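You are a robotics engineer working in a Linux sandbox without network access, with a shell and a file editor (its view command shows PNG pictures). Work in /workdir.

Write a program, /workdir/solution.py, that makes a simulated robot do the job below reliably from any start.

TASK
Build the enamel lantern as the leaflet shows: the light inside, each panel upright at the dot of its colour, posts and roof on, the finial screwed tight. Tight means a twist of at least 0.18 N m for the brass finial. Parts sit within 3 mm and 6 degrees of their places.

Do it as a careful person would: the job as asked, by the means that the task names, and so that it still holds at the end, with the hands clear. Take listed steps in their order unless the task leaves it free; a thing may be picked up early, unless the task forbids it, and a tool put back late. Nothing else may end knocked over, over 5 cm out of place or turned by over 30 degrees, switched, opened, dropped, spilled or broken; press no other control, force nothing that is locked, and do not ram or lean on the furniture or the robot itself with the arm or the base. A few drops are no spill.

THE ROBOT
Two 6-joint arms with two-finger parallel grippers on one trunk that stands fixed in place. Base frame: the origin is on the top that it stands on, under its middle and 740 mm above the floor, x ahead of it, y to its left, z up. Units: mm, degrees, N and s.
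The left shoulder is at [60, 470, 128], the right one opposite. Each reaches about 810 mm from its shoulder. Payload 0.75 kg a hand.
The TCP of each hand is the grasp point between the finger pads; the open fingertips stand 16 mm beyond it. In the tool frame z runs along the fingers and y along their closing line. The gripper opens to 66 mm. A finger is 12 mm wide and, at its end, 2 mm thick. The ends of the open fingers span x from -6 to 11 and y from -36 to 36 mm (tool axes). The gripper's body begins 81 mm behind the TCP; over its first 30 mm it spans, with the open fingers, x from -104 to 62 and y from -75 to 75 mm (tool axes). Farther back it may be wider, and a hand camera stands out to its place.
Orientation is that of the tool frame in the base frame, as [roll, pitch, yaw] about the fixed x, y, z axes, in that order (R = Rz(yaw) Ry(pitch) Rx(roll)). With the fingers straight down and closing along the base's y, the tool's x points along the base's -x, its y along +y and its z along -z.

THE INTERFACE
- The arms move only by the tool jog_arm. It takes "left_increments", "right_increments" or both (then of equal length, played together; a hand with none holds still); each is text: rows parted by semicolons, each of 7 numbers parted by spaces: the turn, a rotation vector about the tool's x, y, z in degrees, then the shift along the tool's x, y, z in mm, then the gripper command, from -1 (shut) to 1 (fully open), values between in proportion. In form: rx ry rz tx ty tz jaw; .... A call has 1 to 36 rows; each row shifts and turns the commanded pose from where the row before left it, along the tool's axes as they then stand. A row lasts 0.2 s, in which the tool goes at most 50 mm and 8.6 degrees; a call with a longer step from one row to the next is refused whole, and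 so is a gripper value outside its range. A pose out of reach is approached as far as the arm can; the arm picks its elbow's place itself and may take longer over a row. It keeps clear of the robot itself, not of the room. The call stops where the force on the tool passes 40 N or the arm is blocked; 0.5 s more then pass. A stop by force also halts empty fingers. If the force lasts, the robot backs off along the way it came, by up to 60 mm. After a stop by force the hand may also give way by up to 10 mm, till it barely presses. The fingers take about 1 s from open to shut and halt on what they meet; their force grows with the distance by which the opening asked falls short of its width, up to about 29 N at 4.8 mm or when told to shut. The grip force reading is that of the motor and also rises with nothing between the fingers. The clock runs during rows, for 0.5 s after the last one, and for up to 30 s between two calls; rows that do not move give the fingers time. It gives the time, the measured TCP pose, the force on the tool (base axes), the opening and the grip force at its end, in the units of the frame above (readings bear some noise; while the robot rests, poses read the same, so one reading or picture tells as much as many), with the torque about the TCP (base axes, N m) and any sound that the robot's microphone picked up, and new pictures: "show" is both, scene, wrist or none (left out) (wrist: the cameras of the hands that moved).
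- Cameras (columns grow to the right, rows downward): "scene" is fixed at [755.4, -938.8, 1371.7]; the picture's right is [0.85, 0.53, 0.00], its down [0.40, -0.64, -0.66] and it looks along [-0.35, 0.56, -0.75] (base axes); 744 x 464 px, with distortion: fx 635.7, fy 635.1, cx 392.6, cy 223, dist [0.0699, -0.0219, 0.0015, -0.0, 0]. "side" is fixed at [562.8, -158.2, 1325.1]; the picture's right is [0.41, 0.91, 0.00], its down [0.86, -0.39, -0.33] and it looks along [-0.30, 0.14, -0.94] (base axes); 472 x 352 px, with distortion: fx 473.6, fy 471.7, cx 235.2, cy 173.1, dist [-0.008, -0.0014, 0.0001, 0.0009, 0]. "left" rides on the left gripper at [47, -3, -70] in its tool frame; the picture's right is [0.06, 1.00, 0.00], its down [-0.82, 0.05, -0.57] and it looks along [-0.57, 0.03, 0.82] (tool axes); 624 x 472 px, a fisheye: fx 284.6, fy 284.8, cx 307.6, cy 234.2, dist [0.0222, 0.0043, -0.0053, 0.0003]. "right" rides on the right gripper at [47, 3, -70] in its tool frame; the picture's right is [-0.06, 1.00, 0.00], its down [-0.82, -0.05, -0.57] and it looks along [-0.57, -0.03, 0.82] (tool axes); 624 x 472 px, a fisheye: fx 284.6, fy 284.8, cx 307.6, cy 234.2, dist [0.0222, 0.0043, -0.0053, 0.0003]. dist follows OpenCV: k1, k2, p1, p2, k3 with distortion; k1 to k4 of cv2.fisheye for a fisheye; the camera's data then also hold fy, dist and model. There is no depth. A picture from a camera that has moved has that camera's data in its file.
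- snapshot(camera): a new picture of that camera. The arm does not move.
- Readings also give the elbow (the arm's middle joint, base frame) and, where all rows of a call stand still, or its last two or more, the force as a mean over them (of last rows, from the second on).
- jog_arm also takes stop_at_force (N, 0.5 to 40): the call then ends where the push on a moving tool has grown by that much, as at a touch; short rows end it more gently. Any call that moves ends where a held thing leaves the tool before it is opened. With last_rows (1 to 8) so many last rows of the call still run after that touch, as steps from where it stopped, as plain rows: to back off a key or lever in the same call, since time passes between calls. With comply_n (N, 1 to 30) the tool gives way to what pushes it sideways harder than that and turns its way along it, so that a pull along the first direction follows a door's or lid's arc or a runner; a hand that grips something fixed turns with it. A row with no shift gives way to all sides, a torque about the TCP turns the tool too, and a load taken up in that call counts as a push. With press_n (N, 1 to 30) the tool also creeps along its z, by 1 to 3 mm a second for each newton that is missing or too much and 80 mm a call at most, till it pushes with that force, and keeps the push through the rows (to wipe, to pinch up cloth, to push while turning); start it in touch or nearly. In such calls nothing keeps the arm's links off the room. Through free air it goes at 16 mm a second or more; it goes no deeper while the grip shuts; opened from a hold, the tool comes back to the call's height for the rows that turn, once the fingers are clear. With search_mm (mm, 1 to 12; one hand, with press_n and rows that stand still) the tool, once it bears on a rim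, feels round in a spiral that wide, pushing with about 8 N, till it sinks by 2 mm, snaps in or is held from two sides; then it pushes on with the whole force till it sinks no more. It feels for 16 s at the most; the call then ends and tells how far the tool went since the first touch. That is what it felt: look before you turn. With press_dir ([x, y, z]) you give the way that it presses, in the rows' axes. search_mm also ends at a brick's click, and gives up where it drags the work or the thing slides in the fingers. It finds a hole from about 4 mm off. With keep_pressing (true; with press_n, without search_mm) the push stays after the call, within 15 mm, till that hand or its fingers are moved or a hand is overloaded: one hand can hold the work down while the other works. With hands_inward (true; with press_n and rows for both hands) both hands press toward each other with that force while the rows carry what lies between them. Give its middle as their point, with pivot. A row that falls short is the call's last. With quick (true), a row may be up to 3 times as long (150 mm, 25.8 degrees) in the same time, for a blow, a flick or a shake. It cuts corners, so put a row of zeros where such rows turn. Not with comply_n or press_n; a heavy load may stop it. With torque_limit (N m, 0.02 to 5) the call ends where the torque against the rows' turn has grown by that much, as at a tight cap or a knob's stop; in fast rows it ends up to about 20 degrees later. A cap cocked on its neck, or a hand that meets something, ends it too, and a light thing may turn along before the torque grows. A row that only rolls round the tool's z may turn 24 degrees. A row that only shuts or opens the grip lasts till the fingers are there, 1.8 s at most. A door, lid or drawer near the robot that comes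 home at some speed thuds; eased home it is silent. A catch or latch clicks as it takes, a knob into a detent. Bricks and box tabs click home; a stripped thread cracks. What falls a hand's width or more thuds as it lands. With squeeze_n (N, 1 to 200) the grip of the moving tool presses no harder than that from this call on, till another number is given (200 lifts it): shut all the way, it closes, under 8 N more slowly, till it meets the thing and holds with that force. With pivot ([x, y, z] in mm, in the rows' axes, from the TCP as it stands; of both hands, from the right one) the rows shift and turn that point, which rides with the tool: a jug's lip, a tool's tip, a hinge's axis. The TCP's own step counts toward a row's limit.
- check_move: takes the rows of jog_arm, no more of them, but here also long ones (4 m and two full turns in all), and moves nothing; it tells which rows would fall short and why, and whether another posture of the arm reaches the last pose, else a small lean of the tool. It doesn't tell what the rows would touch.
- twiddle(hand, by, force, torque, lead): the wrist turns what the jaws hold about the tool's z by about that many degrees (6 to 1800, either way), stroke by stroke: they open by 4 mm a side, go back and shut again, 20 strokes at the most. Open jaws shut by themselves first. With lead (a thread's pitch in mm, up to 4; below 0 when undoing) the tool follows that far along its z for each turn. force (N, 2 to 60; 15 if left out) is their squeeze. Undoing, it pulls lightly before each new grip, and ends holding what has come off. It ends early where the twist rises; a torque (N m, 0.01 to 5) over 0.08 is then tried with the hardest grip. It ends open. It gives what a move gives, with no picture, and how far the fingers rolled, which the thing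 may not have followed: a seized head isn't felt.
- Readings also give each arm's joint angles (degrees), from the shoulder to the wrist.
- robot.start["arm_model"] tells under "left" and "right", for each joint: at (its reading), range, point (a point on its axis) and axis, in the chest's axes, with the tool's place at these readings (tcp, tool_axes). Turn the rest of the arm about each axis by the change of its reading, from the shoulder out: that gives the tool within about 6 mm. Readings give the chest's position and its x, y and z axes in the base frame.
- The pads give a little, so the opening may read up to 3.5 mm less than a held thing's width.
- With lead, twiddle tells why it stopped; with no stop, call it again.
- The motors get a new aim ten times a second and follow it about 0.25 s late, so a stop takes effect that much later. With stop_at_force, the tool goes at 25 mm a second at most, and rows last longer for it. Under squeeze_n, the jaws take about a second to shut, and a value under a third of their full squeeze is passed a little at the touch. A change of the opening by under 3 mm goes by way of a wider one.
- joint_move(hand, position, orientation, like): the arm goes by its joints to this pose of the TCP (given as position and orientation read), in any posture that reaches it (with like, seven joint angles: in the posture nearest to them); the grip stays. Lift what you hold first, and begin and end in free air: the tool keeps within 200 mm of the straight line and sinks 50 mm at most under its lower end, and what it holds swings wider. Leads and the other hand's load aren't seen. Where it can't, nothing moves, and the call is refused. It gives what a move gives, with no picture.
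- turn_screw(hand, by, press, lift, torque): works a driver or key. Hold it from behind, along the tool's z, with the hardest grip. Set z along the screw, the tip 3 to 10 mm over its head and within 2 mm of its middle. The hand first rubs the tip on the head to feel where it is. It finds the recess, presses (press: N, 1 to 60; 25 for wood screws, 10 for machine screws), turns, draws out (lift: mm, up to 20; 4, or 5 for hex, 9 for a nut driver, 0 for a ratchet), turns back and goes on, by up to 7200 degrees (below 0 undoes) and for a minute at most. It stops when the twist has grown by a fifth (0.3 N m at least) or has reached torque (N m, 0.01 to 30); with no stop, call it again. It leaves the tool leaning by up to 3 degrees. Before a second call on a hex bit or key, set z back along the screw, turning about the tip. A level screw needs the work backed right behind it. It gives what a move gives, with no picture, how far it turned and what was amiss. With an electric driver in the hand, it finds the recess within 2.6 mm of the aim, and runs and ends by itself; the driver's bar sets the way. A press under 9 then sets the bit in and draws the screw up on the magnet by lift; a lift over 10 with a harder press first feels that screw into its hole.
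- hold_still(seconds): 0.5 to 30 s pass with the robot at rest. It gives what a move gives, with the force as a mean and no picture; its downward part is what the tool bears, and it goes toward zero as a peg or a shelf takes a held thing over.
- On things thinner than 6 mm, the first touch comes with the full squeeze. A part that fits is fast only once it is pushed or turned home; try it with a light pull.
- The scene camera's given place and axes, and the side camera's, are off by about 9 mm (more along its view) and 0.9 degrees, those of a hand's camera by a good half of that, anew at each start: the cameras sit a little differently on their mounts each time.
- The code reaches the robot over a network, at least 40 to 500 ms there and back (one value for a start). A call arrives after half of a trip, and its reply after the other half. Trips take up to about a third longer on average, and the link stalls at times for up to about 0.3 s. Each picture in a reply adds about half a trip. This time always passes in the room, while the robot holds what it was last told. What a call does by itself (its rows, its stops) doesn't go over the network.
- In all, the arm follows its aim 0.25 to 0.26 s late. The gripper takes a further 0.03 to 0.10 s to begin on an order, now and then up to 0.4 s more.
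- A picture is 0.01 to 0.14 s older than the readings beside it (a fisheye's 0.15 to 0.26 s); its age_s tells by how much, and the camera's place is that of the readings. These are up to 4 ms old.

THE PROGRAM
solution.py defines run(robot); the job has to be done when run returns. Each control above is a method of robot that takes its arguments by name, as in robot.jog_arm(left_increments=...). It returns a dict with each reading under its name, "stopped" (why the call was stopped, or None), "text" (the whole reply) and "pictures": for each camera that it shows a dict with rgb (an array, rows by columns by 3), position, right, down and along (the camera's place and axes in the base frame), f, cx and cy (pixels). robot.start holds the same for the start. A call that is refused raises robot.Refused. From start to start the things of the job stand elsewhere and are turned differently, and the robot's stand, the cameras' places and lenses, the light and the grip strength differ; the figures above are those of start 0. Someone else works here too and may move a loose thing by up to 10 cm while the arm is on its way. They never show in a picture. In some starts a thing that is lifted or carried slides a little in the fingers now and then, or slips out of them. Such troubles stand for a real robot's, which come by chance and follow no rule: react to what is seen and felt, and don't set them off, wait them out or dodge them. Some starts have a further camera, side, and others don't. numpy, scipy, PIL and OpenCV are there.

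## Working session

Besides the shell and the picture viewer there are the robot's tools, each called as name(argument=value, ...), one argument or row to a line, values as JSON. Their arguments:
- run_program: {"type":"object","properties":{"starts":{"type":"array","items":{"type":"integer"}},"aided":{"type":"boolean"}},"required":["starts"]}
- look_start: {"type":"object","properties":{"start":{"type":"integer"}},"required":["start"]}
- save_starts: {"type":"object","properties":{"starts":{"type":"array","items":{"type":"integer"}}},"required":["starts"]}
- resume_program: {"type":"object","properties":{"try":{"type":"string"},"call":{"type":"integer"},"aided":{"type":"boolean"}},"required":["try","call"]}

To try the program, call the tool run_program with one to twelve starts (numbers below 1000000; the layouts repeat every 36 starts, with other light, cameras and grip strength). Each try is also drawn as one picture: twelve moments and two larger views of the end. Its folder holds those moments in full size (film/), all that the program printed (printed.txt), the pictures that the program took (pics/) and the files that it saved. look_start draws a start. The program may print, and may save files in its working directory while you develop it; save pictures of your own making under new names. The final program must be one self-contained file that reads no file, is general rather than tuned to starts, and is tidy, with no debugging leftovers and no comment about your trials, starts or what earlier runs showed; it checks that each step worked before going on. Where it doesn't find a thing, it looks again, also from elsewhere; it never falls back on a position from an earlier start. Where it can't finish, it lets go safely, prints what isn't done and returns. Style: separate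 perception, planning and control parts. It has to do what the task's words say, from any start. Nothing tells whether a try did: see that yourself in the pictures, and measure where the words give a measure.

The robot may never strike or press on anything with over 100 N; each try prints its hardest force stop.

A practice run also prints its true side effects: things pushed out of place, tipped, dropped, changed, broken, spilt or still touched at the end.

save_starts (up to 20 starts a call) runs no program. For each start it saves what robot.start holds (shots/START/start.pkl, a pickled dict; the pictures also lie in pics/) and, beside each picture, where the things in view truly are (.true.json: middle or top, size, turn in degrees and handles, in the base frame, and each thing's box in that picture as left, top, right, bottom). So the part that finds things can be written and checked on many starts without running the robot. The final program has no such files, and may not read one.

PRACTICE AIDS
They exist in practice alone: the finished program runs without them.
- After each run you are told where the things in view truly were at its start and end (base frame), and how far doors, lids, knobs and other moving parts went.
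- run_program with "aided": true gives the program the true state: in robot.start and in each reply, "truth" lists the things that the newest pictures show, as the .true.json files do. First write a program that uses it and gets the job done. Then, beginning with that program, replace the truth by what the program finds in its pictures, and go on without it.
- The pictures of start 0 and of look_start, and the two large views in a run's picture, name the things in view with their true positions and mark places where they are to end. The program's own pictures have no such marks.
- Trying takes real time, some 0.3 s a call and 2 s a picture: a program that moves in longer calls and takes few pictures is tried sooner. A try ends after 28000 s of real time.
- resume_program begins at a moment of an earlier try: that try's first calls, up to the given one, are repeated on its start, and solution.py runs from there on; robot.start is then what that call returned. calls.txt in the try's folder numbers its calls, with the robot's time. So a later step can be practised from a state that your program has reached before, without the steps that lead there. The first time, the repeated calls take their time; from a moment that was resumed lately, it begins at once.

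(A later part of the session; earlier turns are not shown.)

```bash
cd /workdir; cat src/10_geometry.py | head -160; cat dev/t96.py; cat dev/w.sh dev/nv.py dev/tr.py dev/ld.py dev/st.py
```

```text
"""Builds the enamel lantern with two arms, guided by their hand cameras.

The file has five parts: geometry, models (of the robot and of the kit), perception, planning and
control; the job at the end ties them together.  Units are mm, degrees, N and s.  A pose is a 4 x 4
matrix, and a twist is six numbers: a rotation vector, then a shift.
"""
import itertools
from collections import namedtuple
from dataclasses import dataclass

import cv2
import numpy as np
from numpy.linalg import inv, norm
from scipy.optimize import least_squares, linear_sum_assignment
from scipy.spatial.transform import Rotation


class Trouble(Exception):
    """A step did not work out; the text says what was seen or felt."""


class Stop(Trouble):
    """The robot ended a move early."""


# ----------------------------------------------------------------------------------------------
# Geometry
# ----------------------------------------------------------------------------------------------

X, Y, Z = np.eye(3)


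def turn(vector):
    """The rotation matrix of a rotation vector."""
    return cv2.Rodrigues(np.radians(np.asarray(vector, float)))[0]


def frame(rotation=np.eye(3), position=(0, 0, 0)):
    pose = np.eye(4)
    pose[:3, :3], pose[:3, 3] = rotation, position
    return pose


def motion(six):
    return frame(turn(six[:3]), six[3:])


def motions(sixes):
    poses = np.tile(np.eye(4), (len(sixes), 1, 1))
    poses[:, :3, :3], poses[:, :3, 3] = Rotation.from_rotvec(sixes[:, :3], degrees=True).as_matrix(), sixes[:, 3:]
    return poses


def twist(pose):
    return np.r_[Rotation.from_matrix(pose[:3, :3]).as_rotvec(degrees=True), pose[:3, 3]]


def spun(angle, axis=Z):
    return frame(turn(angle * axis))


def shifted(pose, offset):
    return frame(pose[:3, :3], pose[:3, 3] + offset)


def carry(pose, points):
    return np.asarray(points) @ pose[:3, :3].T + pose[:3, 3]


def carry_each(poses, points):
    return points @ poses[:, :3, :3].transpose(0, 2, 1) + poses[:, None, :3, 3]


def ramp(values, zero, one):
    return np.clip((values - zero) / (one - zero), 0, 1)


def unit(vectors):
    return vectors / (norm(vectors, axis=-1, keepdims=True) + 1e-12)


def heading(angle):
    """Level unit vectors at these angles from the x axis."""
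    angle = np.radians(angle)
    return np.stack([np.cos(angle), np.sin(angle), np.zeros_like(angle)], -1)


def bearing(vector):
    return np.degrees(np.arctan2(vector[1], vector[0]))


def angle_between(a, b):
    return np.degrees(np.arctan2(norm(np.cross(a, b)), np.dot(a, b)))


def wrapped(angle, period=360):
    return (angle + period / 2) % period - period / 2


def levelled(pose):
    """The pose with its z axis set upright by the least turn."""
    axis = pose[:3, 2]
    return frame(turn(unit(np.cross(axis, Z)) * angle_between(axis, Z)) @ pose[:3, :3], pose[:3, 3])


class Solid(namedtuple("Solid", "pose half rounding")):
    """A box about its pose whose upright edges are rounded, so that it can also be a cylinder."""

    @classmethod
    def box(cls, low, high):
        low, high = np.array(low, float), np.array(high, float)
        return cls(frame(position=(low + high) / 2), (high - low) / 2, 0)

    @classmethod
    def cylinder(cls, radius, bottom, top, at=(0, 0)):
        half = np.array([radius, radius, (top - bottom) / 2])
        return cls(frame(position=(at[0], at[1], (top + bottom) / 2)), half, radius)

    def moved(self, pose):
        return Solid(pose @ self.pose, self.half, self.rounding)

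    def local(self, points):
        return (points - self.pose[:3, 3]) @ self.pose[:3, :3]

    def distance(self, points):
        """How far the points lie outside; negative inside."""
        over = abs(self.local(points)) - self.half
        x, y, z = over[..., 0] + self.rounding, over[..., 1] + self.rounding, over[..., 2]
        side = (np.hypot(np.maximum(x, 0), np.maximum(y, 0)) + np.minimum(np.maximum(x, y), 0)
                - self.rounding)
        return np.hypot(np.maximum(side, 0), np.maximum(z, 0)) + np.minimum(np.maximum(side, z), 0)

    def hides(self, eye, points, margin=1.0):
        """Which points lie behind the solid, seen from the eye."""
        start = self.local(eye)
        rays = self.local(points) - start + 1e-9
        half = self.half + margin
        low, high = (-half - start) / rays, (half - start) / rays
        enter = np.maximum(np.minimum(low, high).max(1), 0)
        leave = np.minimum(np.maximum(low, high).min(1), 1 - 3 / norm(rays, axis=1))
        hidden = enter < leave
        if self.rounding:
            nearest = np.clip(-(rays[:, :2] @ start[:2]) / (rays[:, :2] ** 2).sum(1), enter, leave)
            hidden &= norm(start[:2] + nearest[:, None] * rays[:, :2], axis=1) < half[0]
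        return hidden

    def outline(self):
        """Points whose convex hull is the solid."""
        if self.rounding:
            ring = self.rounding * heading(np.arange(0, 360, 30))
            points = np.vstack([ring + self.half[2] * Z, ring - self.half[2] * Z])
        else:
            points = np.array(list(itertools.product((-1, 1), repeat=3))) * self.half
        return carry(self.pose, points)


import glob,re,sys,numpy as np,collections
np.set_printoptions(precision=2,suppress=True,linewidth=200)
def nums(s): return [float(x) for x in re.findall(r'-?\d+\.?\d*',s)]
def cases(globs,kind):
    out=[]
    for d in sorted(sum((glob.glob('/workdir/runs/'+g) for g in globs),[])):
        cur=None;mk=None;held=None
        for l in open(d+'/log.txt'):
            m=re.match(r'\[(\d+) t(\d+) v(-?\d+)\] +(\S+) ?(.*)',l)
            if not m: continue
            c,t,v,k,rest=m.groups();v=int(v)
            if k=='MARK': mk=int(c);cur=None
            if k=='held': n=nums(rest);held=dict(v=v,held=np.array(n[3:6]),sc=n[1:3],tw=n[6:9])
            if k=='insert' and kind in rest: cur=dict(run=d,mark=mk,name=rest.split()[0],lean=nums(rest)[-1],steps=[held]);out.append(cur)
            if cur is None: continue
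            if k=='seen': cur['steps'].append(dict(held,seen=np.array(nums(rest))))
            if k=='tried': cur['steps'][-1]['tried']=np.array(nums(rest)[:3])
            if k=='home': cur['steps'][-1]['home']=True
            if k in('RELEASED','MISHAP'): cur['end']=(k,rest);cur=None
    return [c for c in out if len(c['steps'])>2]
if __name__=='__main__':
    C=cases(['03[1678]*'],sys.argv[1]);G=collections.defaultdict(list)
    for c in C:
        S=c['steps'];tr=[k for k,s in enumerate(S) if 'tried' in s]
        if not tr: continue
        d0=S[1]['held']-S[0]['held'];d=S[tr[0]]['held']-S[1]['held']
        lean=round(c['lean']);lean=0 if lean<4 else 8 if lean<9.5 else 10 if lean<13 else lean//5*5
        G[(c['name'],lean)].append(np.r_[d0,d,len(tr)>1,tr[0]-1,S[1]['sc'],S[tr[0]]['sc']])
        if norm(d[:2])>2.2 if (norm:=np.linalg.norm) else 0: print(c['run'][-12:],S[1]['v'],c['name'],lean,d0,d,'tries',len(tr),S[1]['sc'],S[tr[0]]['sc'])
    for k in sorted(G):
        a=np.array(G[k]);print(k,len(a),'lift->way0',a[:,:3].mean(0),a[:,:3].std(0),'way0->hover',a[:,3:6].mean(0),a[:,3:6].std(0),'retry',a[:,6].sum(),'runs',a[:,7].mean().round(1))
#!/bin/bash
# w.sh run from to [exclude-regex]
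awk -v a=$2 -v b=$3 'match($0,/^\[[0-9]+/){n=substr($0,2,RLENGTH-1)+0} n>=a&&n<=b' /workdir/runs/$1/log.txt | grep -vE "${4:-^$}" | sed -E 's/ t[0-9]+ / /; s/array//g; s/  +/ /g; s/\[ /[/g; s/; the commanded.*//' | cut -c1-${5:-150}
from ld import *
import sys,os
SH={p.name:p for p in(BASE,LIGHT,FINIAL,POST,ANY_PANEL,ROOF,*PANELS.values())}
def notes(r,i):
    f=rundir(r)+f'/v/{i}.note';return [(SH[n],p) for n,p in pickle.load(open(f,'rb'))] if os.path.exists(f) else []
def one(r,i,mode='',size=440):
    v=load(r,[i],final=False)[0][i];N=notes(r,i)
    pts=[(E(s,p,v),(0,255,255) if s is BASE else (255,0,255)) for s,p in N] if 'n' not in mode else []
    if 'f' in mode or not N: return draw(v,pts,s=size/472,r=12)
    s,p=N[0];u=v.project(carry(p,s.solids[0].moved(np.eye(4)).outline()));lo,hi=u.min(0),u.max(0);h=max((hi-lo).max()*.58,45)
    if 'b' in mode: lo=hi=v.project(p[:3,3]);h=45
    c=(lo+hi)/2;return draw(v,pts,(c[0]-h,c[1]-h,2*h,2*h),size/(2*h),r=16)
if __name__=='__main__':
    r=sys.argv[1];ims=[];size=440;cols=4
    for a in sys.argv[2:]:
        if a.startswith('s='): size=int(a[2:]);continue
        if a.startswith('c='): cols=int(a[2:]);continue
        if '_' in a: r=a;continue
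        ims.append(one(r,int(a.rstrip('fnb')),a.lstrip('0123456789'),size))
    show(ims,min(cols,len(ims)))
import pickle,sys,numpy as np
r=sys.argv[1]
for i in sys.argv[3:]:
    d=pickle.load(open(f'/workdir/runs/{r}/v/{i}.pkl','rb'));T=d['truth'];T=T['things'] if isinstance(T,dict) else T
    print(i,'; '.join(f"{t['name'].split()[0]} {t['centre']} y{t['yaw']:.0f} t{t['tilt']}" for t in T if any(k in t['name'] for k in sys.argv[2].split(','))).replace('.0',''))
from sol import *
import sol,pickle,glob,time
np.set_printoptions(precision=2,suppress=True,linewidth=200)
D0=pickle.load(open('/workdir/shots/0/start.pkl','rb'))
def rundir(r):
    return r if r.startswith('/') else '/workdir/runs/'+r
def load(r,idx=None,final=True):
    r=rundir(r);n=len(glob.glob(r+'/v/*.pkl'));out={}
    cal=pickle.load(open(r+'/cal.pkl','rb')) if final else None
    for i in (range(n) if idx is None else idx):
        d=pickle.load(open(f'{r}/v/{i%n}.pkl','rb'));a=Arm(d["side"],D0)
        a.offsets,a.shift,a.mount=cal[d['side']] if final else d['cal']
        v=View(a,d['joints'],d['opening'],d['pic']);v.truth=d['truth'];v.n=i;v.extra=d;out[i]=v
    return out,(cal['base'] if final else None)
def ortho(v,z,low,high,res=2):
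    xs=np.arange(high[0],low[0],-res);ys=np.arange(high[1],low[1],-res)
    P=np.stack(np.meshgrid(xs,ys,[z],indexing='ij'),-1)[:,:,0]*1.
    uv=v.project(P);return (sample(v.rgb,uv)*sample(v.clear,uv)[...,None]).astype(np.uint8)
def draw(v,pts=(),box=None,s=1,gamma=.75,label=None,r=14):
    im=v.rgb
    if box is None: box=(0,0,im.shape[1],im.shape[0])
    M=np.array([[s,0,-box[0]*s],[0,s,-box[1]*s]],float)
    c=cv2.warpAffine(im.astype(np.uint8),M,(int(round(box[2]*s)),int(round(box[3]*s))),flags=cv2.INTER_CUBIC);c=(255*(c/255.)**gamma).astype(np.uint8)
    for P,col in pts:
        if len(P):
          for q in (v.project(np.asarray(P,float).reshape(-1,3))-box[:2])*s:
            if np.all(abs(q)<5000): cv2.circle(c,(int(q[0]*16),int(q[1]*16)),r,col,-1,cv2.LINE_AA,4)
    cv2.putText(c,str(getattr(v,'n','') if label is None else label),(3,14),0,.5,(255,255,0),1)
    return c
def zoom(v,centre,radius,pts=(),size=330,**k):
    u=v.project(np.array(centre,float));h=radius/norm(v.eye-centre)*290
    return draw(v,pts,(u[0]-h,u[1]-h,2*h,2*h),size/(2*h),**k)
def show(ims,cols=3):
    h=max(i.shape[0] for i in ims);w=max(i.shape[1] for i in ims);S=np.zeros((h*((len(ims)+cols-1)//cols),w*cols,3),np.uint8)
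    for k,i in enumerate(ims): S[k//cols*h:k//cols*h+i.shape[0],k%cols*w:k%cols*w+i.shape[1]]=i
    cv2.imwrite('/workdir/pics/m.png',S[...,::-1])
def E(shape,pose,v): return carry(pose,shape.edges(carry(inv(pose),v.eye)).points)
from ld import *
P={p.name:p for p in (LIGHT,FINIAL,POST,ROOF,*PANELS.values())}
def state(r,k=-1):
    fs=sorted(glob.glob(rundir(r)+'/m/*.pkl'),key=lambda f:int(f.split('/')[-1][:-4]))
    st=pickle.load(open(fs[k] if k<20 else f'{rundir(r)}/m/{k}.pkl','rb'))
    w=World();w.base_pose,w.dots,w.clutter=st['base'],st['dots'],[Solid(*s) for s in st['clutter']]
    w.things=[Thing(**{k: v for k, v in dict(t, part=P[(t.get('colour', '') + ' ' + t['part']).strip()]).items() if k != 'colour'}) for t in st['things']]
    A={};w.spots=st.get('spots',np.load('/workdir/dev/spots.npy'))
    for s,h in st['hands'].items():
        a=A[s]=Arm(s,D0);a.offsets,a.shift,a.mount=h[:3];a.at=h[3]
    return w,A
```

```bash
cd /workdir/dev; grep -n "MISHAP\|insert\|RELEASED\|TROUBLE\|END" ../runs/038_start144/log.txt | cut -c1-170 | head -50; cat ../runs/038_start144/printed.txt | head -20
```

```text
25:[37 t152 v31]  insert light right [ 87.73  34.21  88.82 -61.25  63.77 -66.39] 48.76
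38:[44 t183 v35]   RELEASED 0.7 0.94 [ 0.58  0.27 -0.44 -0.99  0.31  0.23]
43:[49 t203 v37]  insert yellow panel right [ 70.6   40.57  47.21  -1.19  85.58 156.5 ] 8.04
61:[56 t233 v42]   RELEASED 0.08 0.94 [ 0.05 -6.61 -0.63  0.75 -0.58 -1.57]
66:[61 t251 v44]  insert blue panel right [ 79.46  38.47  51.44 -12.93  92.84 -75.23] 8.26
86:[69 t289 v50]   RELEASED 0.68 0.74 [ 0.17  6.93  0.01 -0.49  0.61 -1.24]
91:[74 t307 v52]  insert teal panel right [ 68.39  40.06  47.94 -11.11  83.93  34.25] 10.62
105:[80 t328 v56]   RELEASED 0.55 0.77 [-0.04  0.11  0.17  0.09 -0.47 -1.62]
110:[85 t346 v58]  insert teal panel right [  75.99   18.38   84.27   -9.98   71.39 -136.02] 8.2
152:[102 t432 v71]   RELEASED 0.28 0.66 [ 2.48 -6.31  0.24 -2.22  0.14 -6.82]
157:[107 t451 v73]  insert blue panel right [59.51 34.55 57.3   3.34 89.61 84.96] 8.42
180:[116 t491 v80]   RELEASED 0.61 0.8 [-0.19  0.32  0.09 -0.09 -0.66 -1.08]
185:[121 t510 v82]  insert yellow panel right [ 64.21  17.1   86.4   -0.07  70.1  149.23] 8.16
205:[129 t543 v88]   RELEASED 0.56 1.04 [ 0.    0.04 -0.12 -0.1   0.49 -2.52]
211:[132 t556 v91] MISHAP a teal panel is gone from the lantern
228:[162 t666 v103] MISHAP the teal panel is not where it was
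236:[186 t757 v124] MISHAP the left arm is held back
240:[189 t770 v126] MISHAP the teal panel cannot be brought to its place from where it is
243:[191 t777 v128] MISHAP the teal panel cannot be brought to its place from where it is
244:[192 t782 v128] END real 727 cpu 73
Trying again: a teal panel is gone from the lantern.
Trying again: the teal panel is not where it was.
Trying again: the left arm is held back.
Trying again: the teal panel cannot be brought to its place from where it is.
The lantern is not finished: the teal panel cannot be brought to its place from where it is.  Not done: fitting a teal panel, fitting a post, fitting a post, fitting a post, fitting a post, fitting a post, fitting a post, fitting a roof, fitting a finial, tightening the finial.
```

```bash
cd /workdir/dev; ./w.sh 038_start149 55 90 'base|LEANS' 170 | head -70; cat ../runs/038_start149/printed.txt | head
```

```text
[55 v43] held 45.1 0.78 0.86 [2.52 0.55 119.67] [0.21 -0.56 0.24]
[55 v43] seen [1.63 -0.37 14.1 ]
[56 v43] tried [2.13 -0.27 3.61] [5.0, 15.5, 2.0]
[57 v44] held 45.1 0.81 0.78 [4.31 -0.2 119.98] [-0.43 0.96 -0.28]
[57 v44] seen [-0.65 -0.62 1.39]
[57 v44] home [-0.65 -0.62 1.39] [-1.2, -5.4, -1.1] -0.17
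[59 v45] RELEASED 0.8 0.93 [0.25 5.81 0.04 1.46 -0.23 -0.19]
[59 v45] MARK
[61 v46] pick blue panel 0.7 0.77 [0.09 -0.47 0.33 1.59 0.32 -0.65]
[62 v46] at grasp [0.06 0.08 -0.29 0.29 -0.06 -0.85]
[64 v47] held 44.9 0.78 0.77 [4.21 -1.48 128.6 ] [-0.62 0.61 -14.83]
[64 v47] insert blue panel right [81.05 35.09 54.21 -1.96 90.79 -38.19] 0.76
[65 v47] STOPPED stopped in row 26 (right hand): the held thing left the tool
[65 v47] MISHAP the right arm stopped in row 26 (right hand): the held thing left the tool
[65 v47] MARK
[68 v49] find lantern [-0.12 0.02 -0.09 0.53 -1.74 -1.63]
[71 v52] inspect blue panel False [200.38 -278.95 82.99] [-0. 0.01 1. ]
[87 v67] inspect blue panel True [88.32 77.83 2.42] [-0.95 -0.31 0. ]
[90 v68] pick blue panel 0.7 0.77 [-0.54 -0.42 -0.42 1. -1.91 -1.48]
Trying again: the right arm stopped in row 26 (right hand): the held thing left the tool; the commanded pose is now the measured one.
Trying again: the blue panel cannot be brought to its place from where it is.
Trying again: the blue panel cannot be brought to its place from where it is.
Trying again: the blue panel cannot be brought to its place from where it is.
Trying again: the blue panel cannot be brought to its place from where it is.
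The lantern is not finished: the blue panel cannot be brought to its place from where it is.  Not done: fitting a blue panel, fitting a yellow panel, fitting a post, fitting a post, fitting a post, fitting a post, fitting a post, fitting a post, fitting a roof, fitting a finial, tightening the finial.
```

```bash
cd /workdir/dev; ./w.sh 038_start149 87 140 'base' 170 | head -60; python3 tr.py 038_start149 blue,base 67 68 69 70 71 72 73 74
```

```text
[87 v67] inspect blue panel True [88.32 77.83 2.42] [-0.95 -0.31 0. ]
[90 v68] pick blue panel 0.7 0.77 [-0.54 -0.42 -0.42 1. -1.91 -1.48]
[91 v68] at grasp [-0.09 -0.13 0.38 -0.47 0.6 -0.49]
[93 v69] held 45.2 0.75 0.78 [5.28 0.02 113.82] [0.13 0.34 -0.44]
[93 v69] insert blue panel right [81.22 34.78 57.91 -2.59 87.03 -37.9 ] 0.5
[94 v70] held 45.2 0.72 0.69 [5.89 0.25 113.61] [0.13 0.23 0.21]
[94 v70] seen [-2.34 -5.11 32.63]
[95 v71] held 45.2 0.71 0.7 [5.95 0.16 113.81] [-0.06 0.09 -0.2 ]
[95 v71] seen [1.29 2.81 15.79]
[96 v72] held 45.2 0.71 0.69 [5.7 0.19 113.71] [0.04 -0.15 0.1 ]
[96 v72] seen [0.57 0.58 14.56]
[97 v72] tried [0.58 0.2 2.65] [2.0, 12.4, 1.1]
[98 v73] held 45.2 0.68 0.76 [5.91 0.19 113.81] [-0.02 0.14 -0.1 ]
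[98 v73] seen [-0.19 -0.71 0.5 ]
[98 v73] home [-0.19 -0.71 0.5 ] [2.7, 13.2, 1.2] 0.16
[99 v73] LEANS {50: 6, 110: 6}
[100 v74] RELEASED 0.69 0.8 [-0. 6.86 0.22 -0.2 -1.04 -0.76]
[100 v74] MARK
[102 v75] pick teal panel 0.43 0.62 [-0. -0.02 -0.11 0.37 1.08 -1.92]
[103 v75] at grasp [-0.19 -0.17 -0.19 0.27 -0.63 -0.19]
[105 v76] held 45.0 0.75 0.75 [-11.14 0.17 113.71] [0.26 0.32 -1.23]
[105 v76] insert teal panel right [67. 29.67 66.5 4.46 86.89 67.09] 7.8
[106 v77] held 45.0 0.61 0.73 [-11.6 0.18 113.38] [0.01 -0.29 0.26]
[106 v77] seen [3.29 1.74 35.6 ]
[107 v78] held 45.0 0.67 0.75 [-10.97 0.45 113.6 ] [0.15 0.37 -0.13]
[107 v78] seen [-1.17 0.37 12.86]
[108 v79] held 45.0 0.69 0.77 [-10.53 0.52 113.85] [0.04 0.28 -0.19]
[108 v79] seen [-1.35 -0.01 14.7 ]
[109 v80] held 45.0 0.6 0.68 [-8.84 -0.36 114.17] [-0.47 0.91 -0.09]
[109 v80] seen [-1.49 0.04 14.48]
[110 v81] held 45.0 0.6 0.67 [-11.08 0.41 113.63] [0.42 -1.24 0.29]
[110 v81] seen [1.56 0.62 16.01]
[111 v82] held 45.0 0.65 0.75 [-9.97 0.57 113.99] [0.07 0.65 -0.21]
[111 v82] seen [-0.99 -0.26 12.41]
[112 v82] tried [-0.88 0.28 5.49] [0.7, 1.5, 1.7]
[113 v83] held 45.0 0.57 0.72 [-11.18 0.39 113.5 ] [-0.09 -0.74 0.34]
[113 v83] seen [1. -0.03 1.54]
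[113 v83] home [1. -0.03 1.54] [5.5, 10.5, 0.7] 0.12
[114 v83] LEANS {50: 6, 110: 6, 350: 0}
[115 v84] RELEASED 0.52 0.74 [0.02 -0.13 0.12 0.47 -0.66 -0.98]
[115 v84] MARK
[117 v85] pick teal panel 0.73 0.75 [-0.4 0.74 -0.67 -0.31 -1.91 -1.16]
[118 v85] at grasp [0.18 -0.16 0.22 -1.17 -0.41 -1.02]
[120 v86] held 44.9 0.76 0.79 [23.98 -0.35 112.26] [-0.05 0.47 0.09]
[120 v86] insert teal panel right [88. 22.76 77.73 -13.23 79.82 90.74] 10.64
[121 v87] held 44.9 0.72 0.67 [24.86 -0.22 111.97] [0.09 0.45 0.12]
[121 v87] seen [1.56 -2.23 36.49]
[122 v88] held 44.9 0.69 0.66 [24.44 -0.35 111.85] [-0.1 -0.28 0.2 ]
[122 v88] seen [-1.67 -0.86 16.15]
[123 v89] held 44.9 0.7 0.61 [24.22 -0.19 111.96] [0.11 -0.09 -0.06]
[123 v89] seen [0.42 -0.09 17.36]
[124 v89] LEANS {50: 6, 110: 6, 350: 0, 170: 0}
[124 v89] tried [0.19 0.17 2.8 ] [0.0, 2.2, 2.0]
[125 v90] held 44.9 0.69 0.61 [24.03 -0.35 111.94] [-0.11 -0.12 0.06]
[125 v90] seen [-1.08 0.84 -0.43]
[125 v90] home [-1.08 0.84 -0.43] [1.2, -5.9, -1.1] 0.08
[127 v91] RELEASED 0.65 0.56 [0.14 0.21 0.27 -0.19 -0.53 -1.05]
[127 v91] MARK
[127 v91] MISHAP the blue panel cannot be brought to its place from where it is
[127 v91] MARK
67 lantern [174, -13, 94] y87 t0; blue [94, 76, 3] y-72 t90; blue [53, -190, 67] y90 t0
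68 lantern [174, -13, 94] y87 t0; blue [94, 76, 3] y-72 t90; blue [53, -190, 67] y90 t0
69 lantern [174, -13, 94] y87 t0; blue [94, 76, 3] y-72 t90; blue [52, -192, 100] y91 t0
70 lantern [174, -13, 94] y87 t0; blue [94, 76, 3] y-72 t90; blue [154, 39, 109] y-154 t1
71 lantern [174, -13, 94] y87 t0; blue [94, 76, 3] y-72 t90; blue [145, 38, 92] y-154 t0
72 lantern [174, -13, 94] y87 t0; blue [94, 76, 3] y-72 t90; blue [148, 38, 91] y-153 t1
73 lantern [174, -13, 94] y87 t0; blue [94, 76, 3] y-72 t90; blue [149, 38, 77] y-153 t0
74 lantern [174, -13, 94] y87 t0; blue [94, 76, 3] y-72 t90; blue [146, 44, 75] y-153 t7
```

```bash
cd /workdir/dev; ./w.sh 038_start144 80 200 'base|LEANS' 170 | head -130
```

```text
[80 v56] RELEASED 0.55 0.77 [-0.04 0.11 0.17 0.09 -0.47 -1.62]
[80 v56] MARK
[82 v57] pick teal panel 0.41 0.71 [-0.04 0.31 -0.1 -0.15 -0.11 -0.08]
[83 v57] at grasp [0. -0.09 0.53 -0.65 -1.16 -0.93]
[85 v58] held 45.0 0.65 0.66 [-9.94 0.93 113.6 ] [0.64 -0.08 -0.54]
[85 v58] insert teal panel right [75.99 18.38 84.27 -9.98 71.39 -136.02] 8.2
[86 v59] held 45.0 0.63 0.79 [-9.6 0.58 114.12] [-0.36 0.29 -0.46]
[86 v59] seen [-4.83 0.87 35.66]
[87 v60] held 45.0 0.53 0.52 [-9.78 0.6 114.23] [0.01 -0.07 -0.13]
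[87 v60] seen [2.58 -1.22 14.12]
[88 v61] held 45.0 0.59 0.72 [-8.14 -0.63 114.53] [-0.66 0.89 -0.07]
[88 v61] seen [-2.5 -1.22 15.95]
[89 v62] held 45.0 0.55 0.64 [-7.18 -1.64 114.56] [-0.56 0.46 0.09]
[89 v62] seen [-2.3 -0.66 14.73]
[90 v63] held 45.0 0.53 0.5 [-5.05 -1.05 114.97] [0.35 1.15 -0.16]
[90 v63] seen [-2.3 0.36 15. ]
[91 v64] held 45.0 0.43 0.45 [-2.65 -1.69 116.44] [-0.19 1.57 -1.24]
[91 v64] seen [-1.92 -1.12 13.42]
[92 v64] tried [-4.87 -2.03 8.88] [1.1, 3.5, 11.4]
[94 v65] held 45.0 0.41 0.4 [-10.53 -1.05 114.16] [0.14 -4.57 1.75]
[94 v65] seen [7.4 0.51 16.99]
[95 v66] held 45.0 0.53 0.56 [-9.55 -2.49 119.51] [-0.77 1.01 -5.16]
[95 v66] seen [-1.53 -0.1 9.4 ]
[96 v67] held 45.0 0.45 0.51 [-6.74 -3.21 119.88] [-0.35 1.5 -0.02]
[96 v67] seen [-2.23 -0.86 14.46]
[97 v68] held 45.0 0.44 0.35 [-5.03 -4.71 120.14] [-0.79 0.92 -0.13]
[97 v68] seen [-2.19 -1.97 15.82]
[98 v69] held 45.0 0.37 0.47 [-2.76 -7.47 120.35] [-1.45 1.19 -0.13]
[98 v69] seen [-2.17 -2.74 14.63]
[99 v69] tried [-0.57 -4.2 4.32] [1.0, 0.5, 2.0]
[100 v70] held 45.0 0.24 0.3 [-0.92 -8.17 119.71] [-0.48 0.82 0.71]
[100 v70] seen [0.59 -1.48 1.08]
[100 v70] home [0.59 -1.48 1.08] [-2.6, -9.2, -2.0] 0.31
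[102 v71] RELEASED 0.28 0.66 [2.48 -6.31 0.24 -2.22 0.14 -6.82]
[102 v71] MARK
[104 v72] pick blue panel 0.57 0.69 [-0.1 -1.47 -0.56 3.38 -0.34 0.09]
[105 v72] at grasp [0.22 -0.23 0.19 0.51 -0.24 -0.84]
[107 v73] held 44.9 0.65 0.64 [-11.6 0.19 117.02] [0.09 -0.46 -3.59]
[107 v73] insert blue panel right [59.51 34.55 57.3 3.34 89.61 84.96] 8.42
[108 v74] held 44.9 0.77 0.79 [-10.34 0.58 119.58] [0.24 1.11 -2.35]
[108 v74] seen [-1.82 2.34 28.79]
[109 v75] held 44.9 0.57 0.71 [-8.42 1.07 120.12] [0.26 1.13 -0.3 ]
[109 v75] seen [-2.51 0.07 16.46]
[110 v76] held 44.9 0.7 0.64 [-11.02 0.06 119.54] [-0.54 -1.47 0.31]
[110 v76] seen [1.76 -0.91 15.31]
[111 v77] held 44.9 0.69 0.87 [-9.87 0.63 119.8 ] [0.32 0.66 -0.11]
[111 v77] seen [-2.21 0.57 15.2 ]
[112 v78] held 44.9 0.73 0.68 [-10.93 0.21 119.54] [-0.24 -0.62 0.13]
[112 v78] seen [1.09 0.03 17.84]
[113 v78] tried [0.37 -0.17 4.27] [4.9, 9.9, 0.7]
[114 v79] held 44.9 0.67 0.81 [-10.87 0.15 119.58] [-0.04 0.03 -0.03]
[114 v79] seen [0.21 -0.76 -0.63]
[114 v79] home [0.21 -0.76 -0.63] [-3.5, -3.5, -1.4] -0.03
[116 v80] RELEASED 0.61 0.8 [-0.19 0.32 0.09 -0.09 -0.66 -1.08]
[116 v80] MARK
[118 v81] pick yellow panel 0.71 1.03 [0.15 0.42 2.03 -0. 0.39 0.03]
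[119 v81] at grasp [0.08 0.01 0.36 -0.66 0.19 -0.48]
[121 v82] held 44.9 0.8 0.94 [-9.62 0.71 113.09] [0.51 -0.04 -0.06]
[121 v82] insert yellow panel right [64.21 17.1 86.4 -0.07 70.1 149.23] 8.16
[122 v83] held 44.9 0.79 1.05 [-9.66 0.67 113.83] [-0.13 0.12 -0.74]
[122 v83] seen [0.4 -1.02 29.43]
[123 v84] held 44.9 0.77 0.97 [-9.75 0.68 113.79] [0. -0.05 0.03]
[123 v84] seen [-0.42 -1.95 15.32]
[124 v85] held 44.9 0.78 1.02 [-9.77 0.65 113.74] [-0.01 -0.03 0.05]
[124 v85] seen [-0.74 -1.1 14.84]
[125 v86] held 44.9 0.79 1.03 [-9.75 0.68 113.77] [0.02 0.02 -0.03]
[125 v86] seen [0.11 0.92 15.95]
[126 v86] tried [0.13 0.75 4.13] [0.3, 1.2, 2.2]
[127 v87] held 44.9 0.63 1.05 [-9.48 0.66 113.94] [-0.01 0.19 -0.13]
[127 v87] seen [-0.51 0.78 1.37]
[127 v87] home [-0.51 0.78 1.37] [0.6, 1.8, 2.9] -0.03
[129 v88] RELEASED 0.56 1.04 [0. 0.04 -0.12 -0.1 0.49 -2.52]
[129 v88] MARK
[132 v91] leans [(274, 0.5, 3.2), (94, 6.75, 3.0), (154, 6.75, 1.5), (334, 0.75, 3.1), (214, -2.75, -0.1), (34, -0.5, 2.6)] reds []
[132 v91] MISHAP a teal panel is gone from the lantern
[132 v91] MARK
[135 v93] find lantern [0.24 0.48 -0.18 -0.99 0.8 -0.17]
[138 v96] inspect teal panel True [144.69 -56.3 12.48] [0.8 0.57 0.17]
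[140 v97] pick teal panel 0.67 0.91 [0.22 0.3 -0.04 0.53 0.22 -1.51]
[141 v97] at grasp [-0.11 0.17 0.21 -0.43 -0.01 0.09]
[143 v98] held 45.1 0.57 0.82 [-51.85 -0.04 12.9 ] [0.09 0.28 -0.11]
[143 v98] staging right [260.1 -123.87 3. ] 90.0
[145 v99] held 45.1 0.69 0.95 [-51.98 -0.14 12.93] [0.02 -0.44 -0.13]
[147 v99] set down 10.0 [260.37 -123.79 13.32]
[151 v100] pick teal panel 0.7 0.91 [-0.34 -0.18 0.28 1.4 5.66 -1.25]
[152 v100] at grasp [-0.15 -0.12 -0.07 -0.94 -0.09 0.3 ]
[154 v101] held 45.1 0.58 0.94 [-65.99 0.1 88.49] [-0.04 -0.12 0.37]
[154 v101] staging right [270. -180. 0.] 45.0
[156 v102] held 45.1 0.68 0.84 [-66.32 0.2 88.83] [-0.14 0.11 -0.48]
[158 v102] set down 10.0 [272.06 -178.38 8.18]
[162 v103] pick teal panel 0.15 0.08 [-0.04 0.68 0.29 7.09 -3.25 0.38]
[162 v103] MISHAP the teal panel is not where it was
[162 v103] MARK
[165 v105] find lantern [-0.23 -0.47 0.14 0.83 -0.95 -0.09]
[168 v108] inspect teal panel False [272.06 -178.38 65.18] [0. 0. 1.]
[184 v123] inspect teal panel True [301.05 52.66 53.23] [-0.33 0.3 0.89]
[185 v124] pick teal panel 0.29 0.58 [1.23 -4.2 -1.6 -4.07 -4.26 -3.15]
[186 v124] MISHAP the left arm is held back
[186 v124] MARK
[189 v126] find lantern [-0.03 0.12 -0.16 -0.45 1.37 -0.23]
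[189 v126] MISHAP the teal panel cannot be brought to its place from where it is
[189 v126] MARK
[191 v128] find lantern [0.16 0.06 0.03 0.06 -1.18 1.56]
[191 v128] MISHAP the teal panel cannot be brought to its place from where it is
[192 v128] END real 727 cpu 73
```

```bash
cd /workdir/dev; python3 tr.py 038_start144 teal 96 100 102 103 106 108 121 123 124 125 126; python3 nv.py 038_start144 100f 102f 103f 121f 123f 124f s=400 c=3
```

```text
96 teal [145, -62, 13] y-55 t80; teal [300, 37, 75] y124 t0
100 teal [276, -184, 13] y-170 t90; teal [300, 37, 75] y124 t0
102 teal [269, -186, 98] y-91 t0; teal [300, 37, 75] y124 t0
103 teal [1057, -459, -737] y-141 t90; teal [300, 37, 75] y124 t0
106 teal [1057, -459, -737] y-141 t90; teal [300, 37, 75] y124 t0
108 teal [1057, -459, -737] y-141 t90; teal [300, 37, 75] y124 t0
121 teal [1057, -459, -737] y-141 t90; teal [300, 37, 75] y124 t0
123 teal [1057, -459, -737] y-141 t90; teal [300, 37, 75] y124 t0
124 teal [1057, -459, -737] y-141 t90; teal [300, 37, 75] y124 t0
125 teal [1057, -459, -737] y-141 t90; teal [299, 39, 75] y124 t0
126 teal [1057, -459, -737] y-141 t90; teal [299, 39, 75] y124 t0
```

View /workdir/pics/m.png

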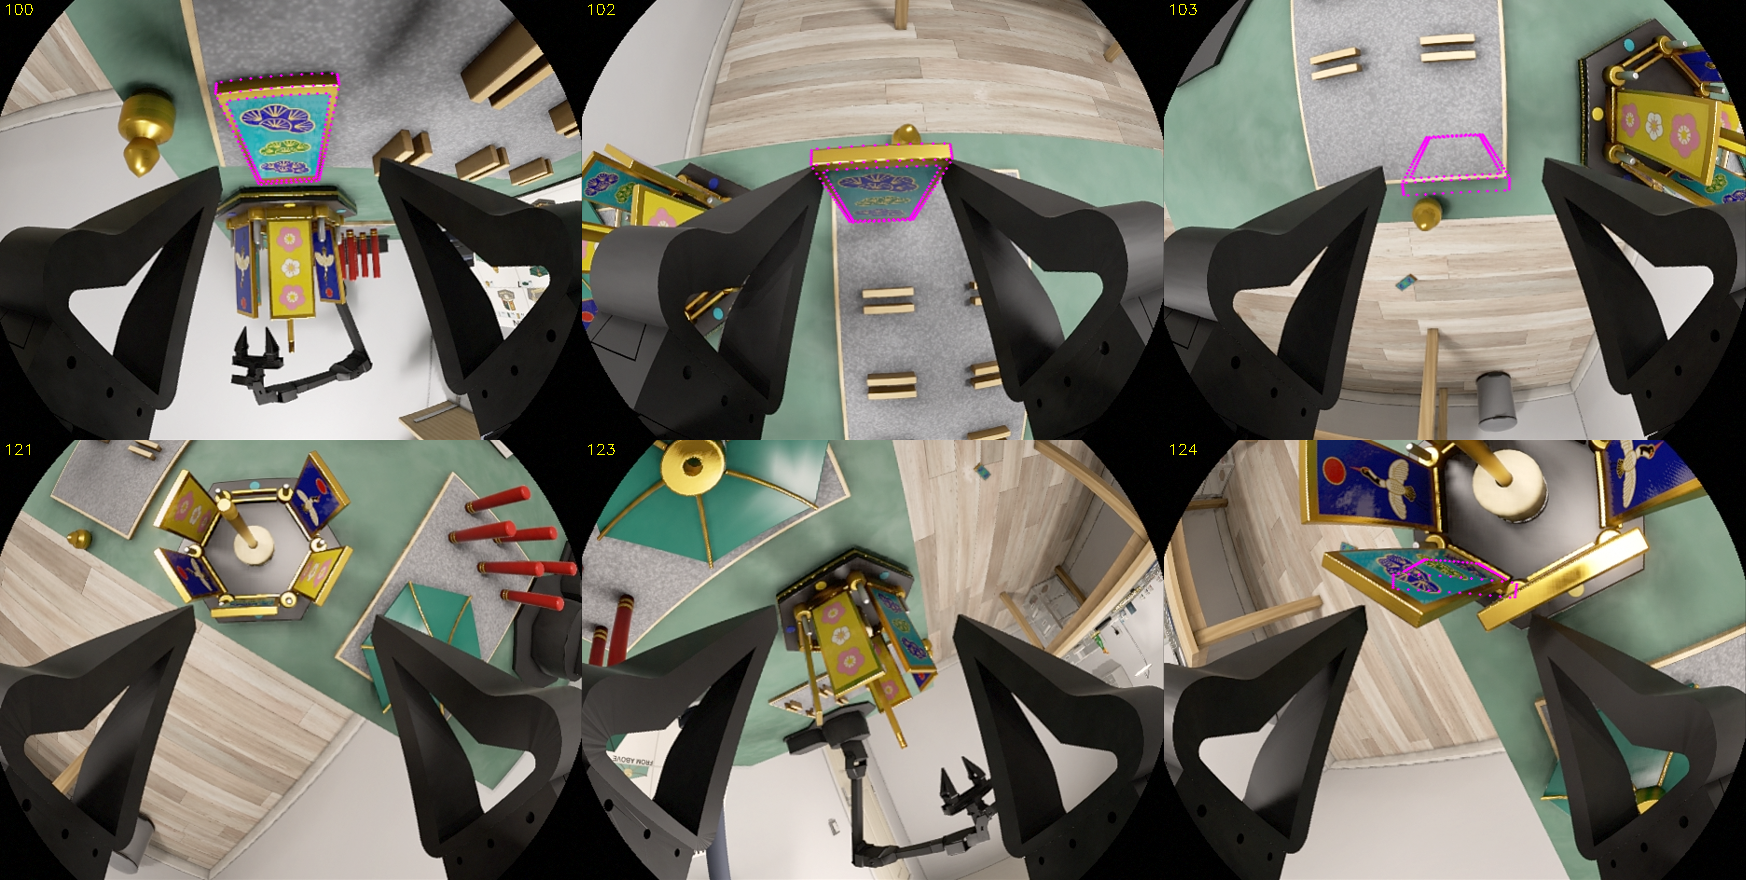

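```bash
cd /workdir/runs/038_start144; awk '$1>=156 && $1<=162' replies.txt | cut -c1-700; ls . film | head -60; awk '$1>=155 && $1<=162' moves.txt | cut -c1-220
```

```text
156 jog_arm 3.3 {'show': 'wrist'} t: 647.4 | left_position: [294.2, 429.5, 263.4] | left_orientation: [179.3, 0.8, 120.4] | left_force: [-0.6, 0.2, -0.3] | left_mean force: [0.04, 0.05, 0.1] | left_ft_torque: [-0.01, 0.01, 0.0] | left_opening: 66.0 | left_grasp_force: 0.0 | left_joint angles: [9.7, -23.3, 0.0, 106.4, 0.2, 95.8, -49.9] | left_elbow: [-3.2, 480.2, 427.1] | right_position: [257.8, -172.8, 159.7] | right_orientation: [179.3, -49.0, 2.8] | right_force: [-0.3, 0.2, 1.9] | right_mean force: [0.88, 0.32, 2.18] | right_ft_torque: [-0.11, 0.05, -0.03] | right_opening: 45.1 | right_grasp_force: 32.1 | right_joint angles: [80.8, -5.3, 0.0, 123.5, -55.6, 64.1, -74.7] | right_elbow: [64.6
157 jog_arm 2.1 {} t: 651.7 | left_position: [294.2, 429.5, 263.4] | left_orientation: [179.3, 0.8, 120.4] | left_force: [-0.1, 0.6, 0.0] | left_ft_torque: [0.01, -0.01, 0.02] | left_opening: 66.0 | left_grasp_force: 0.1 | left_joint angles: [9.7, -23.3, 0.0, 106.4, 0.2, 95.8, -49.9] | left_elbow: [-3.2, 480.2, 427.1] | right_position: [257.7, -171.7, 139.9] | right_orientation: [179.4, -49.1, 3.8] | right_force: [0.4, 1.4, 1.5] | right_ft_torque: [-0.07, 0.04, -0.04] | right_opening: 45.1 | right_grasp_force: 32.0 | right_joint angles: [80.8, -3.6, 0.0, 125.9, -57.7, 61.0, -71.4] | right_elbow: [64.7, -427.7, 432.7] | right joints allow a turn about the tool's z of: [240.0, -100.0] | chest 
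158 jog_arm 1.1 {} t: 653.7 | left_position: [294.2, 429.5, 263.4] | left_orientation: [179.3, 0.8, 120.4] | left_force: [0.3, 0.2, -0.5] | left_ft_torque: [0.01, 0.0, 0.02] | left_opening: 66.0 | left_grasp_force: 0.0 | left_joint angles: [9.7, -23.3, 0.0, 106.4, 0.2, 95.8, -49.9] | left_elbow: [-3.2, 480.2, 427.1] | right_position: [258.4, -170.5, 127.2] | right_orientation: [179.7, -49.4, 4.2] | right_force: [-1.5, -0.7, 8.4] | right_ft_torque: [-0.34, 0.05, -0.11] | right_opening: 45.1 | right_grasp_force: 32.5 | right_joint angles: [80.8, -2.2, 0.0, 127.4, -59.7, 59.0, -68.6] | right_elbow: [68.5, -421.9, 430.6] | right joints allow a turn about the tool's z of: [240.0, -100.0] | chest 
159 jog_arm 0.5 {} t: 654.7 | left_position: [294.2, 429.5, 263.4] | left_orientation: [179.3, 0.8, 120.4] | left_force: [-1.1, -0.2, -0.2] | left_mean force: [-0.23, -0.01, -0.18] | left_ft_torque: [0.01, -0.02, -0.03] | left_opening: 66.0 | left_grasp_force: 0.1 | left_joint angles: [9.7, -23.3, 0.0, 106.4, 0.2, 95.8, -49.9] | left_elbow: [-3.2, 480.2, 427.1] | right_position: [257.6, -171.1, 124.6] | right_orientation: [179.6, -49.0, 4.0] | right_force: [0.0, 0.4, 2.7] | right_mean force: [-0.28, 0.19, 4.19] | right_ft_torque: [-0.12, -0.1, 0.06] | right_opening: 59.8 | right_grasp_force: 0.1 | right_joint angles: [80.8, -1.9, 0.0, 127.4, -59.3, 58.9, -68.4] | right_elbow: [69.3, -420.9, 
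160 jog_arm 0.9 {} t: 656.7 | left_position: [294.2, 429.5, 263.4] | left_orientation: [179.3, 0.8, 120.4] | left_force: [0.1, 0.7, -0.3] | left_ft_torque: [0.01, 0.0, 0.03] | left_opening: 66.0 | left_grasp_force: 0.0 | left_joint angles: [9.7, -23.3, 0.0, 106.4, 0.2, 95.8, -49.9] | left_elbow: [-3.2, 480.2, 427.1] | right_position: [257.8, -173.3, 158.4] | right_orientation: [179.9, -49.3, 3.4] | right_force: [-0.1, 0.3, -4.6] | right_ft_torque: [0.11, -0.02, 0.02] | right_opening: 59.8 | right_grasp_force: 0.0 | right_joint angles: [80.8, -5.9, 0.0, 124.6, -56.4, 62.8, -74.5] | right_elbow: [64.1, -442.6, 432.0] | right joints allow a turn about the tool's z of: [250.0, -100.0] | chest po
161 jog_arm 2.3 {'quick': True} t: 662.7 | left_position: [294.2, 429.5, 263.4] | left_orientation: [179.3, 0.8, 120.4] | left_force: [0.2, 0.3, 0.3] | left_ft_torque: [-0.02, 0.0, -0.02] | left_opening: 66.0 | left_grasp_force: 0.1 | left_joint angles: [9.7, -23.3, 0.0, 106.4, 0.2, 95.8, -49.9] | left_elbow: [-3.2, 480.2, 427.1] | right_position: [286.1, -183.9, 155.4] | right_orientation: [-176.4, -5.3, -179.1] | right_force: [0.5, 1.3, 3.0] | right_ft_torque: [-0.1, -0.03, -0.03] | right_opening: 59.8 | right_grasp_force: 0.0 | right_joint angles: [50.7, 6.6, 0.0, 96.0, 1.8, 83.6, 49.3] | right_elbow: [120.7, -398.1, 418.1] | right joints allow a turn about the tool's z of: [120.0, -220.0
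162 jog_arm 2.3 {'show': 'wrist'} t: 666.5 | left_position: [294.2, 429.5, 263.4] | left_orientation: [179.3, 0.8, 120.4] | left_force: [0.6, -0.5, 0.1] | left_mean force: [-0.11, 0.12, 0.28] | left_ft_torque: [-0.02, 0.01, -0.01] | left_opening: 66.0 | left_grasp_force: 0.0 | left_joint angles: [9.7, -23.3, 0.0, 106.4, 0.2, 95.8, -49.9] | left_elbow: [-3.2, 480.2, 427.1] | right_position: [281.9, -185.4, 149.2] | right_orientation: [-176.3, -4.7, -178.9] | right_force: [0.4, 0.5, 2.5] | right_mean force: [0.63, 0.78, 2.53] | right_ft_torque: [-0.13, -0.01, -0.08] | right_opening: 59.8 | right_grasp_force: 0.0 | right_joint angles: [51.3, 5.9, 0.0, 98.0, 1.3, 81.9, 49.8] | right_elbow: [115.
.:
cal.pkl
calls.txt
film
film.png
log.txt
m
moves.txt
pics
printed.txt
replies.txt
solution.py
v

film:
00_0s.png
01_27s.png
02_64s.png
03_91s.png
04_139s.png
05_190s.png
06_251s.png
07_320s.png
08_403s.png
09_505s.png
10_667s.png
11_782s.png
155 1 1.0 22 45.1 23.488 1.917 136.29 57.477 51.722 -123.218 80.702 -6.379 122.651 -54.926 65.024 -76.567 80.16 -5.514 122.833 -55.222 65.044 -76.061 0.767 -1.0 -1.0 -1.0 1.0 1.0 1.0 1.0 1.0 -1.0 -1.0 1.0
156 1 1.0 11 45.1 80.16 -5.514 122.833 -55.222 65.044 -76.061 80.702 -5.458 123.781 -55.7 63.717 -74.807 80.806 -5.368 123.559 -55.465 64.049 -74.759 1.0 1.0 1.0 -1.0 -1.0 1.0 1.0 1.0 1.0 -1.0 -1.0 1.0
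157 1 1.0 15 45.1 80.806 -5.368 123.559 -55.465 64.049 -74.759 80.744 -3.683 126.154 -57.667 60.878 -71.127 80.786 -3.637 126.023 -57.692 60.936 -71.293 1.0 1.0 1.0 -1.0 -1.0 1.0 1.0 1.0 1.0 -1.0 -1.0 1.0
158 1 0 7 45.1 80.786 -3.637 126.023 -57.692 60.936 -71.293 80.744 -1.945 127.56 -59.158 59.008 -68.192 80.727 -2.236 127.473 -59.687 58.95 -68.483 1.0 1.0 1.0 -1.0 -1.0 1.0 0.476 1.0 1.0 -1.0 -1.0 1.0
159 1 0 1 59.8 80.744 -1.945 127.56 -59.158 59.008 -68.192 80.744 -1.945 127.56 -59.158 59.008 -68.192 80.728 -1.991 127.541 -59.306 58.878 -68.32 0.476 1.0 1.0 -1.0 -1.0 1.0 0.476 1.0 1.0 -1.0 -1.0 1.0
160 1 1.0 7 59.8 80.744 -1.945 127.56 -59.158 59.008 -68.192 80.728 -5.297 124.584 -56.451 62.651 -74.076 80.773 -5.922 124.629 -56.325 62.801 -74.404 0.476 1.0 1.0 -1.0 -1.0 1.0 0.282 -1.0 -1.0 1.0 1.0 -1.0
161 1 1.0 24 59.8 80.773 -5.922 124.629 -56.325 62.801 -74.404 51.089 5.567 96.55 1.27 83.695 50.045 50.742 6.451 96.2 1.728 83.522 49.388 0.282 -1.0 -1.0 1.0 1.0 -1.0 -1.0 1.0 1.0 1.0 -1.0 -1.0
162 1 1.0 11 59.8 50.742 6.451 96.2 1.728 83.522 49.388 51.089 5.986 97.963 1.296 81.873 49.846 51.371 5.825 98.208 1.253 81.818 49.878 -1.0 1.0 1.0 1.0 -1.0 -1.0 1.0 1.0 1.0 1.0 -1.0 -1.0
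```

```bash
cd /workdir/runs; for d in 02[0-9]_* 03*; do if grep -q "left the tool" $d/log.txt 2>/dev/null; then n=$(grep -n "STOPPED.*left the tool" $d/log.txt | cut -d: -f1); for k in $n; do p=$(head -$k $d/log.txt | grep -E " pick " | tail -1 | cut -c1-40); echo "$d $p | $(tail -1 $d/printed.txt | cut -c1-90)"; done; fi; done; ls -d 02[0-9]_* 03* | wc -l; ls | cut -c1-3 | uniq -c | tr '\n' ' '
```

```text
023_start6 [289 t1148 v0] pick finial 0.7 0.57 [ 0. | 
024_start6 [289 t1148 v0] pick finial 0.68 0.68 [-0 | 
031_start73 [48 t200 v38] pick yellow panel 0.55 1.0 | The lantern is built; its finial took a twist of 0.29 N m.
031_start73 [59 t242 v44] pick yellow panel 0.62 1.1 | The lantern is built; its finial took a twist of 0.29 N m.
031_start88 [74 t298 v54] pick blue panel 0.74 0.72  | The lantern is built; its finial took a twist of 0.29 N m.
031_start91 [294 t1208 v169] pick roof 1.6 1.0 [-0.1 | The lantern is not finished: a yellow panel leans under the roof.  Not done: mending that.
032_start74  | 
033_start74  | 
033_start74  | 
038_start149 [61 t270 v46] pick blue panel 0.7 0.77 [ | The lantern is not finished: the blue panel cannot be brought to its place from where it i
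038_start153 [265 t1121 v170] pick roof 1.54 0.97 [ 0 | The lantern is built; its finial took a twist of 0.29 N m.
038_start155 [94 t363 v64] pick blue panel 0.64 0.64  | The lantern is built; its finial took a twist of 0.31 N m.
68
      1 003       1 004       2 005       3 006       3 007       1 008       4 009       3 010       2 011       3 012       3 013       1 014       1 015       1 016       1 017       1 018       1 019       1 020       1 021       1 022       1 023       1 024       1 025       1 026       1 027       1 028       6 029       1 030      12 031       1 032       1 033       1 034       1 035      12 036      12 037      12 038 
```

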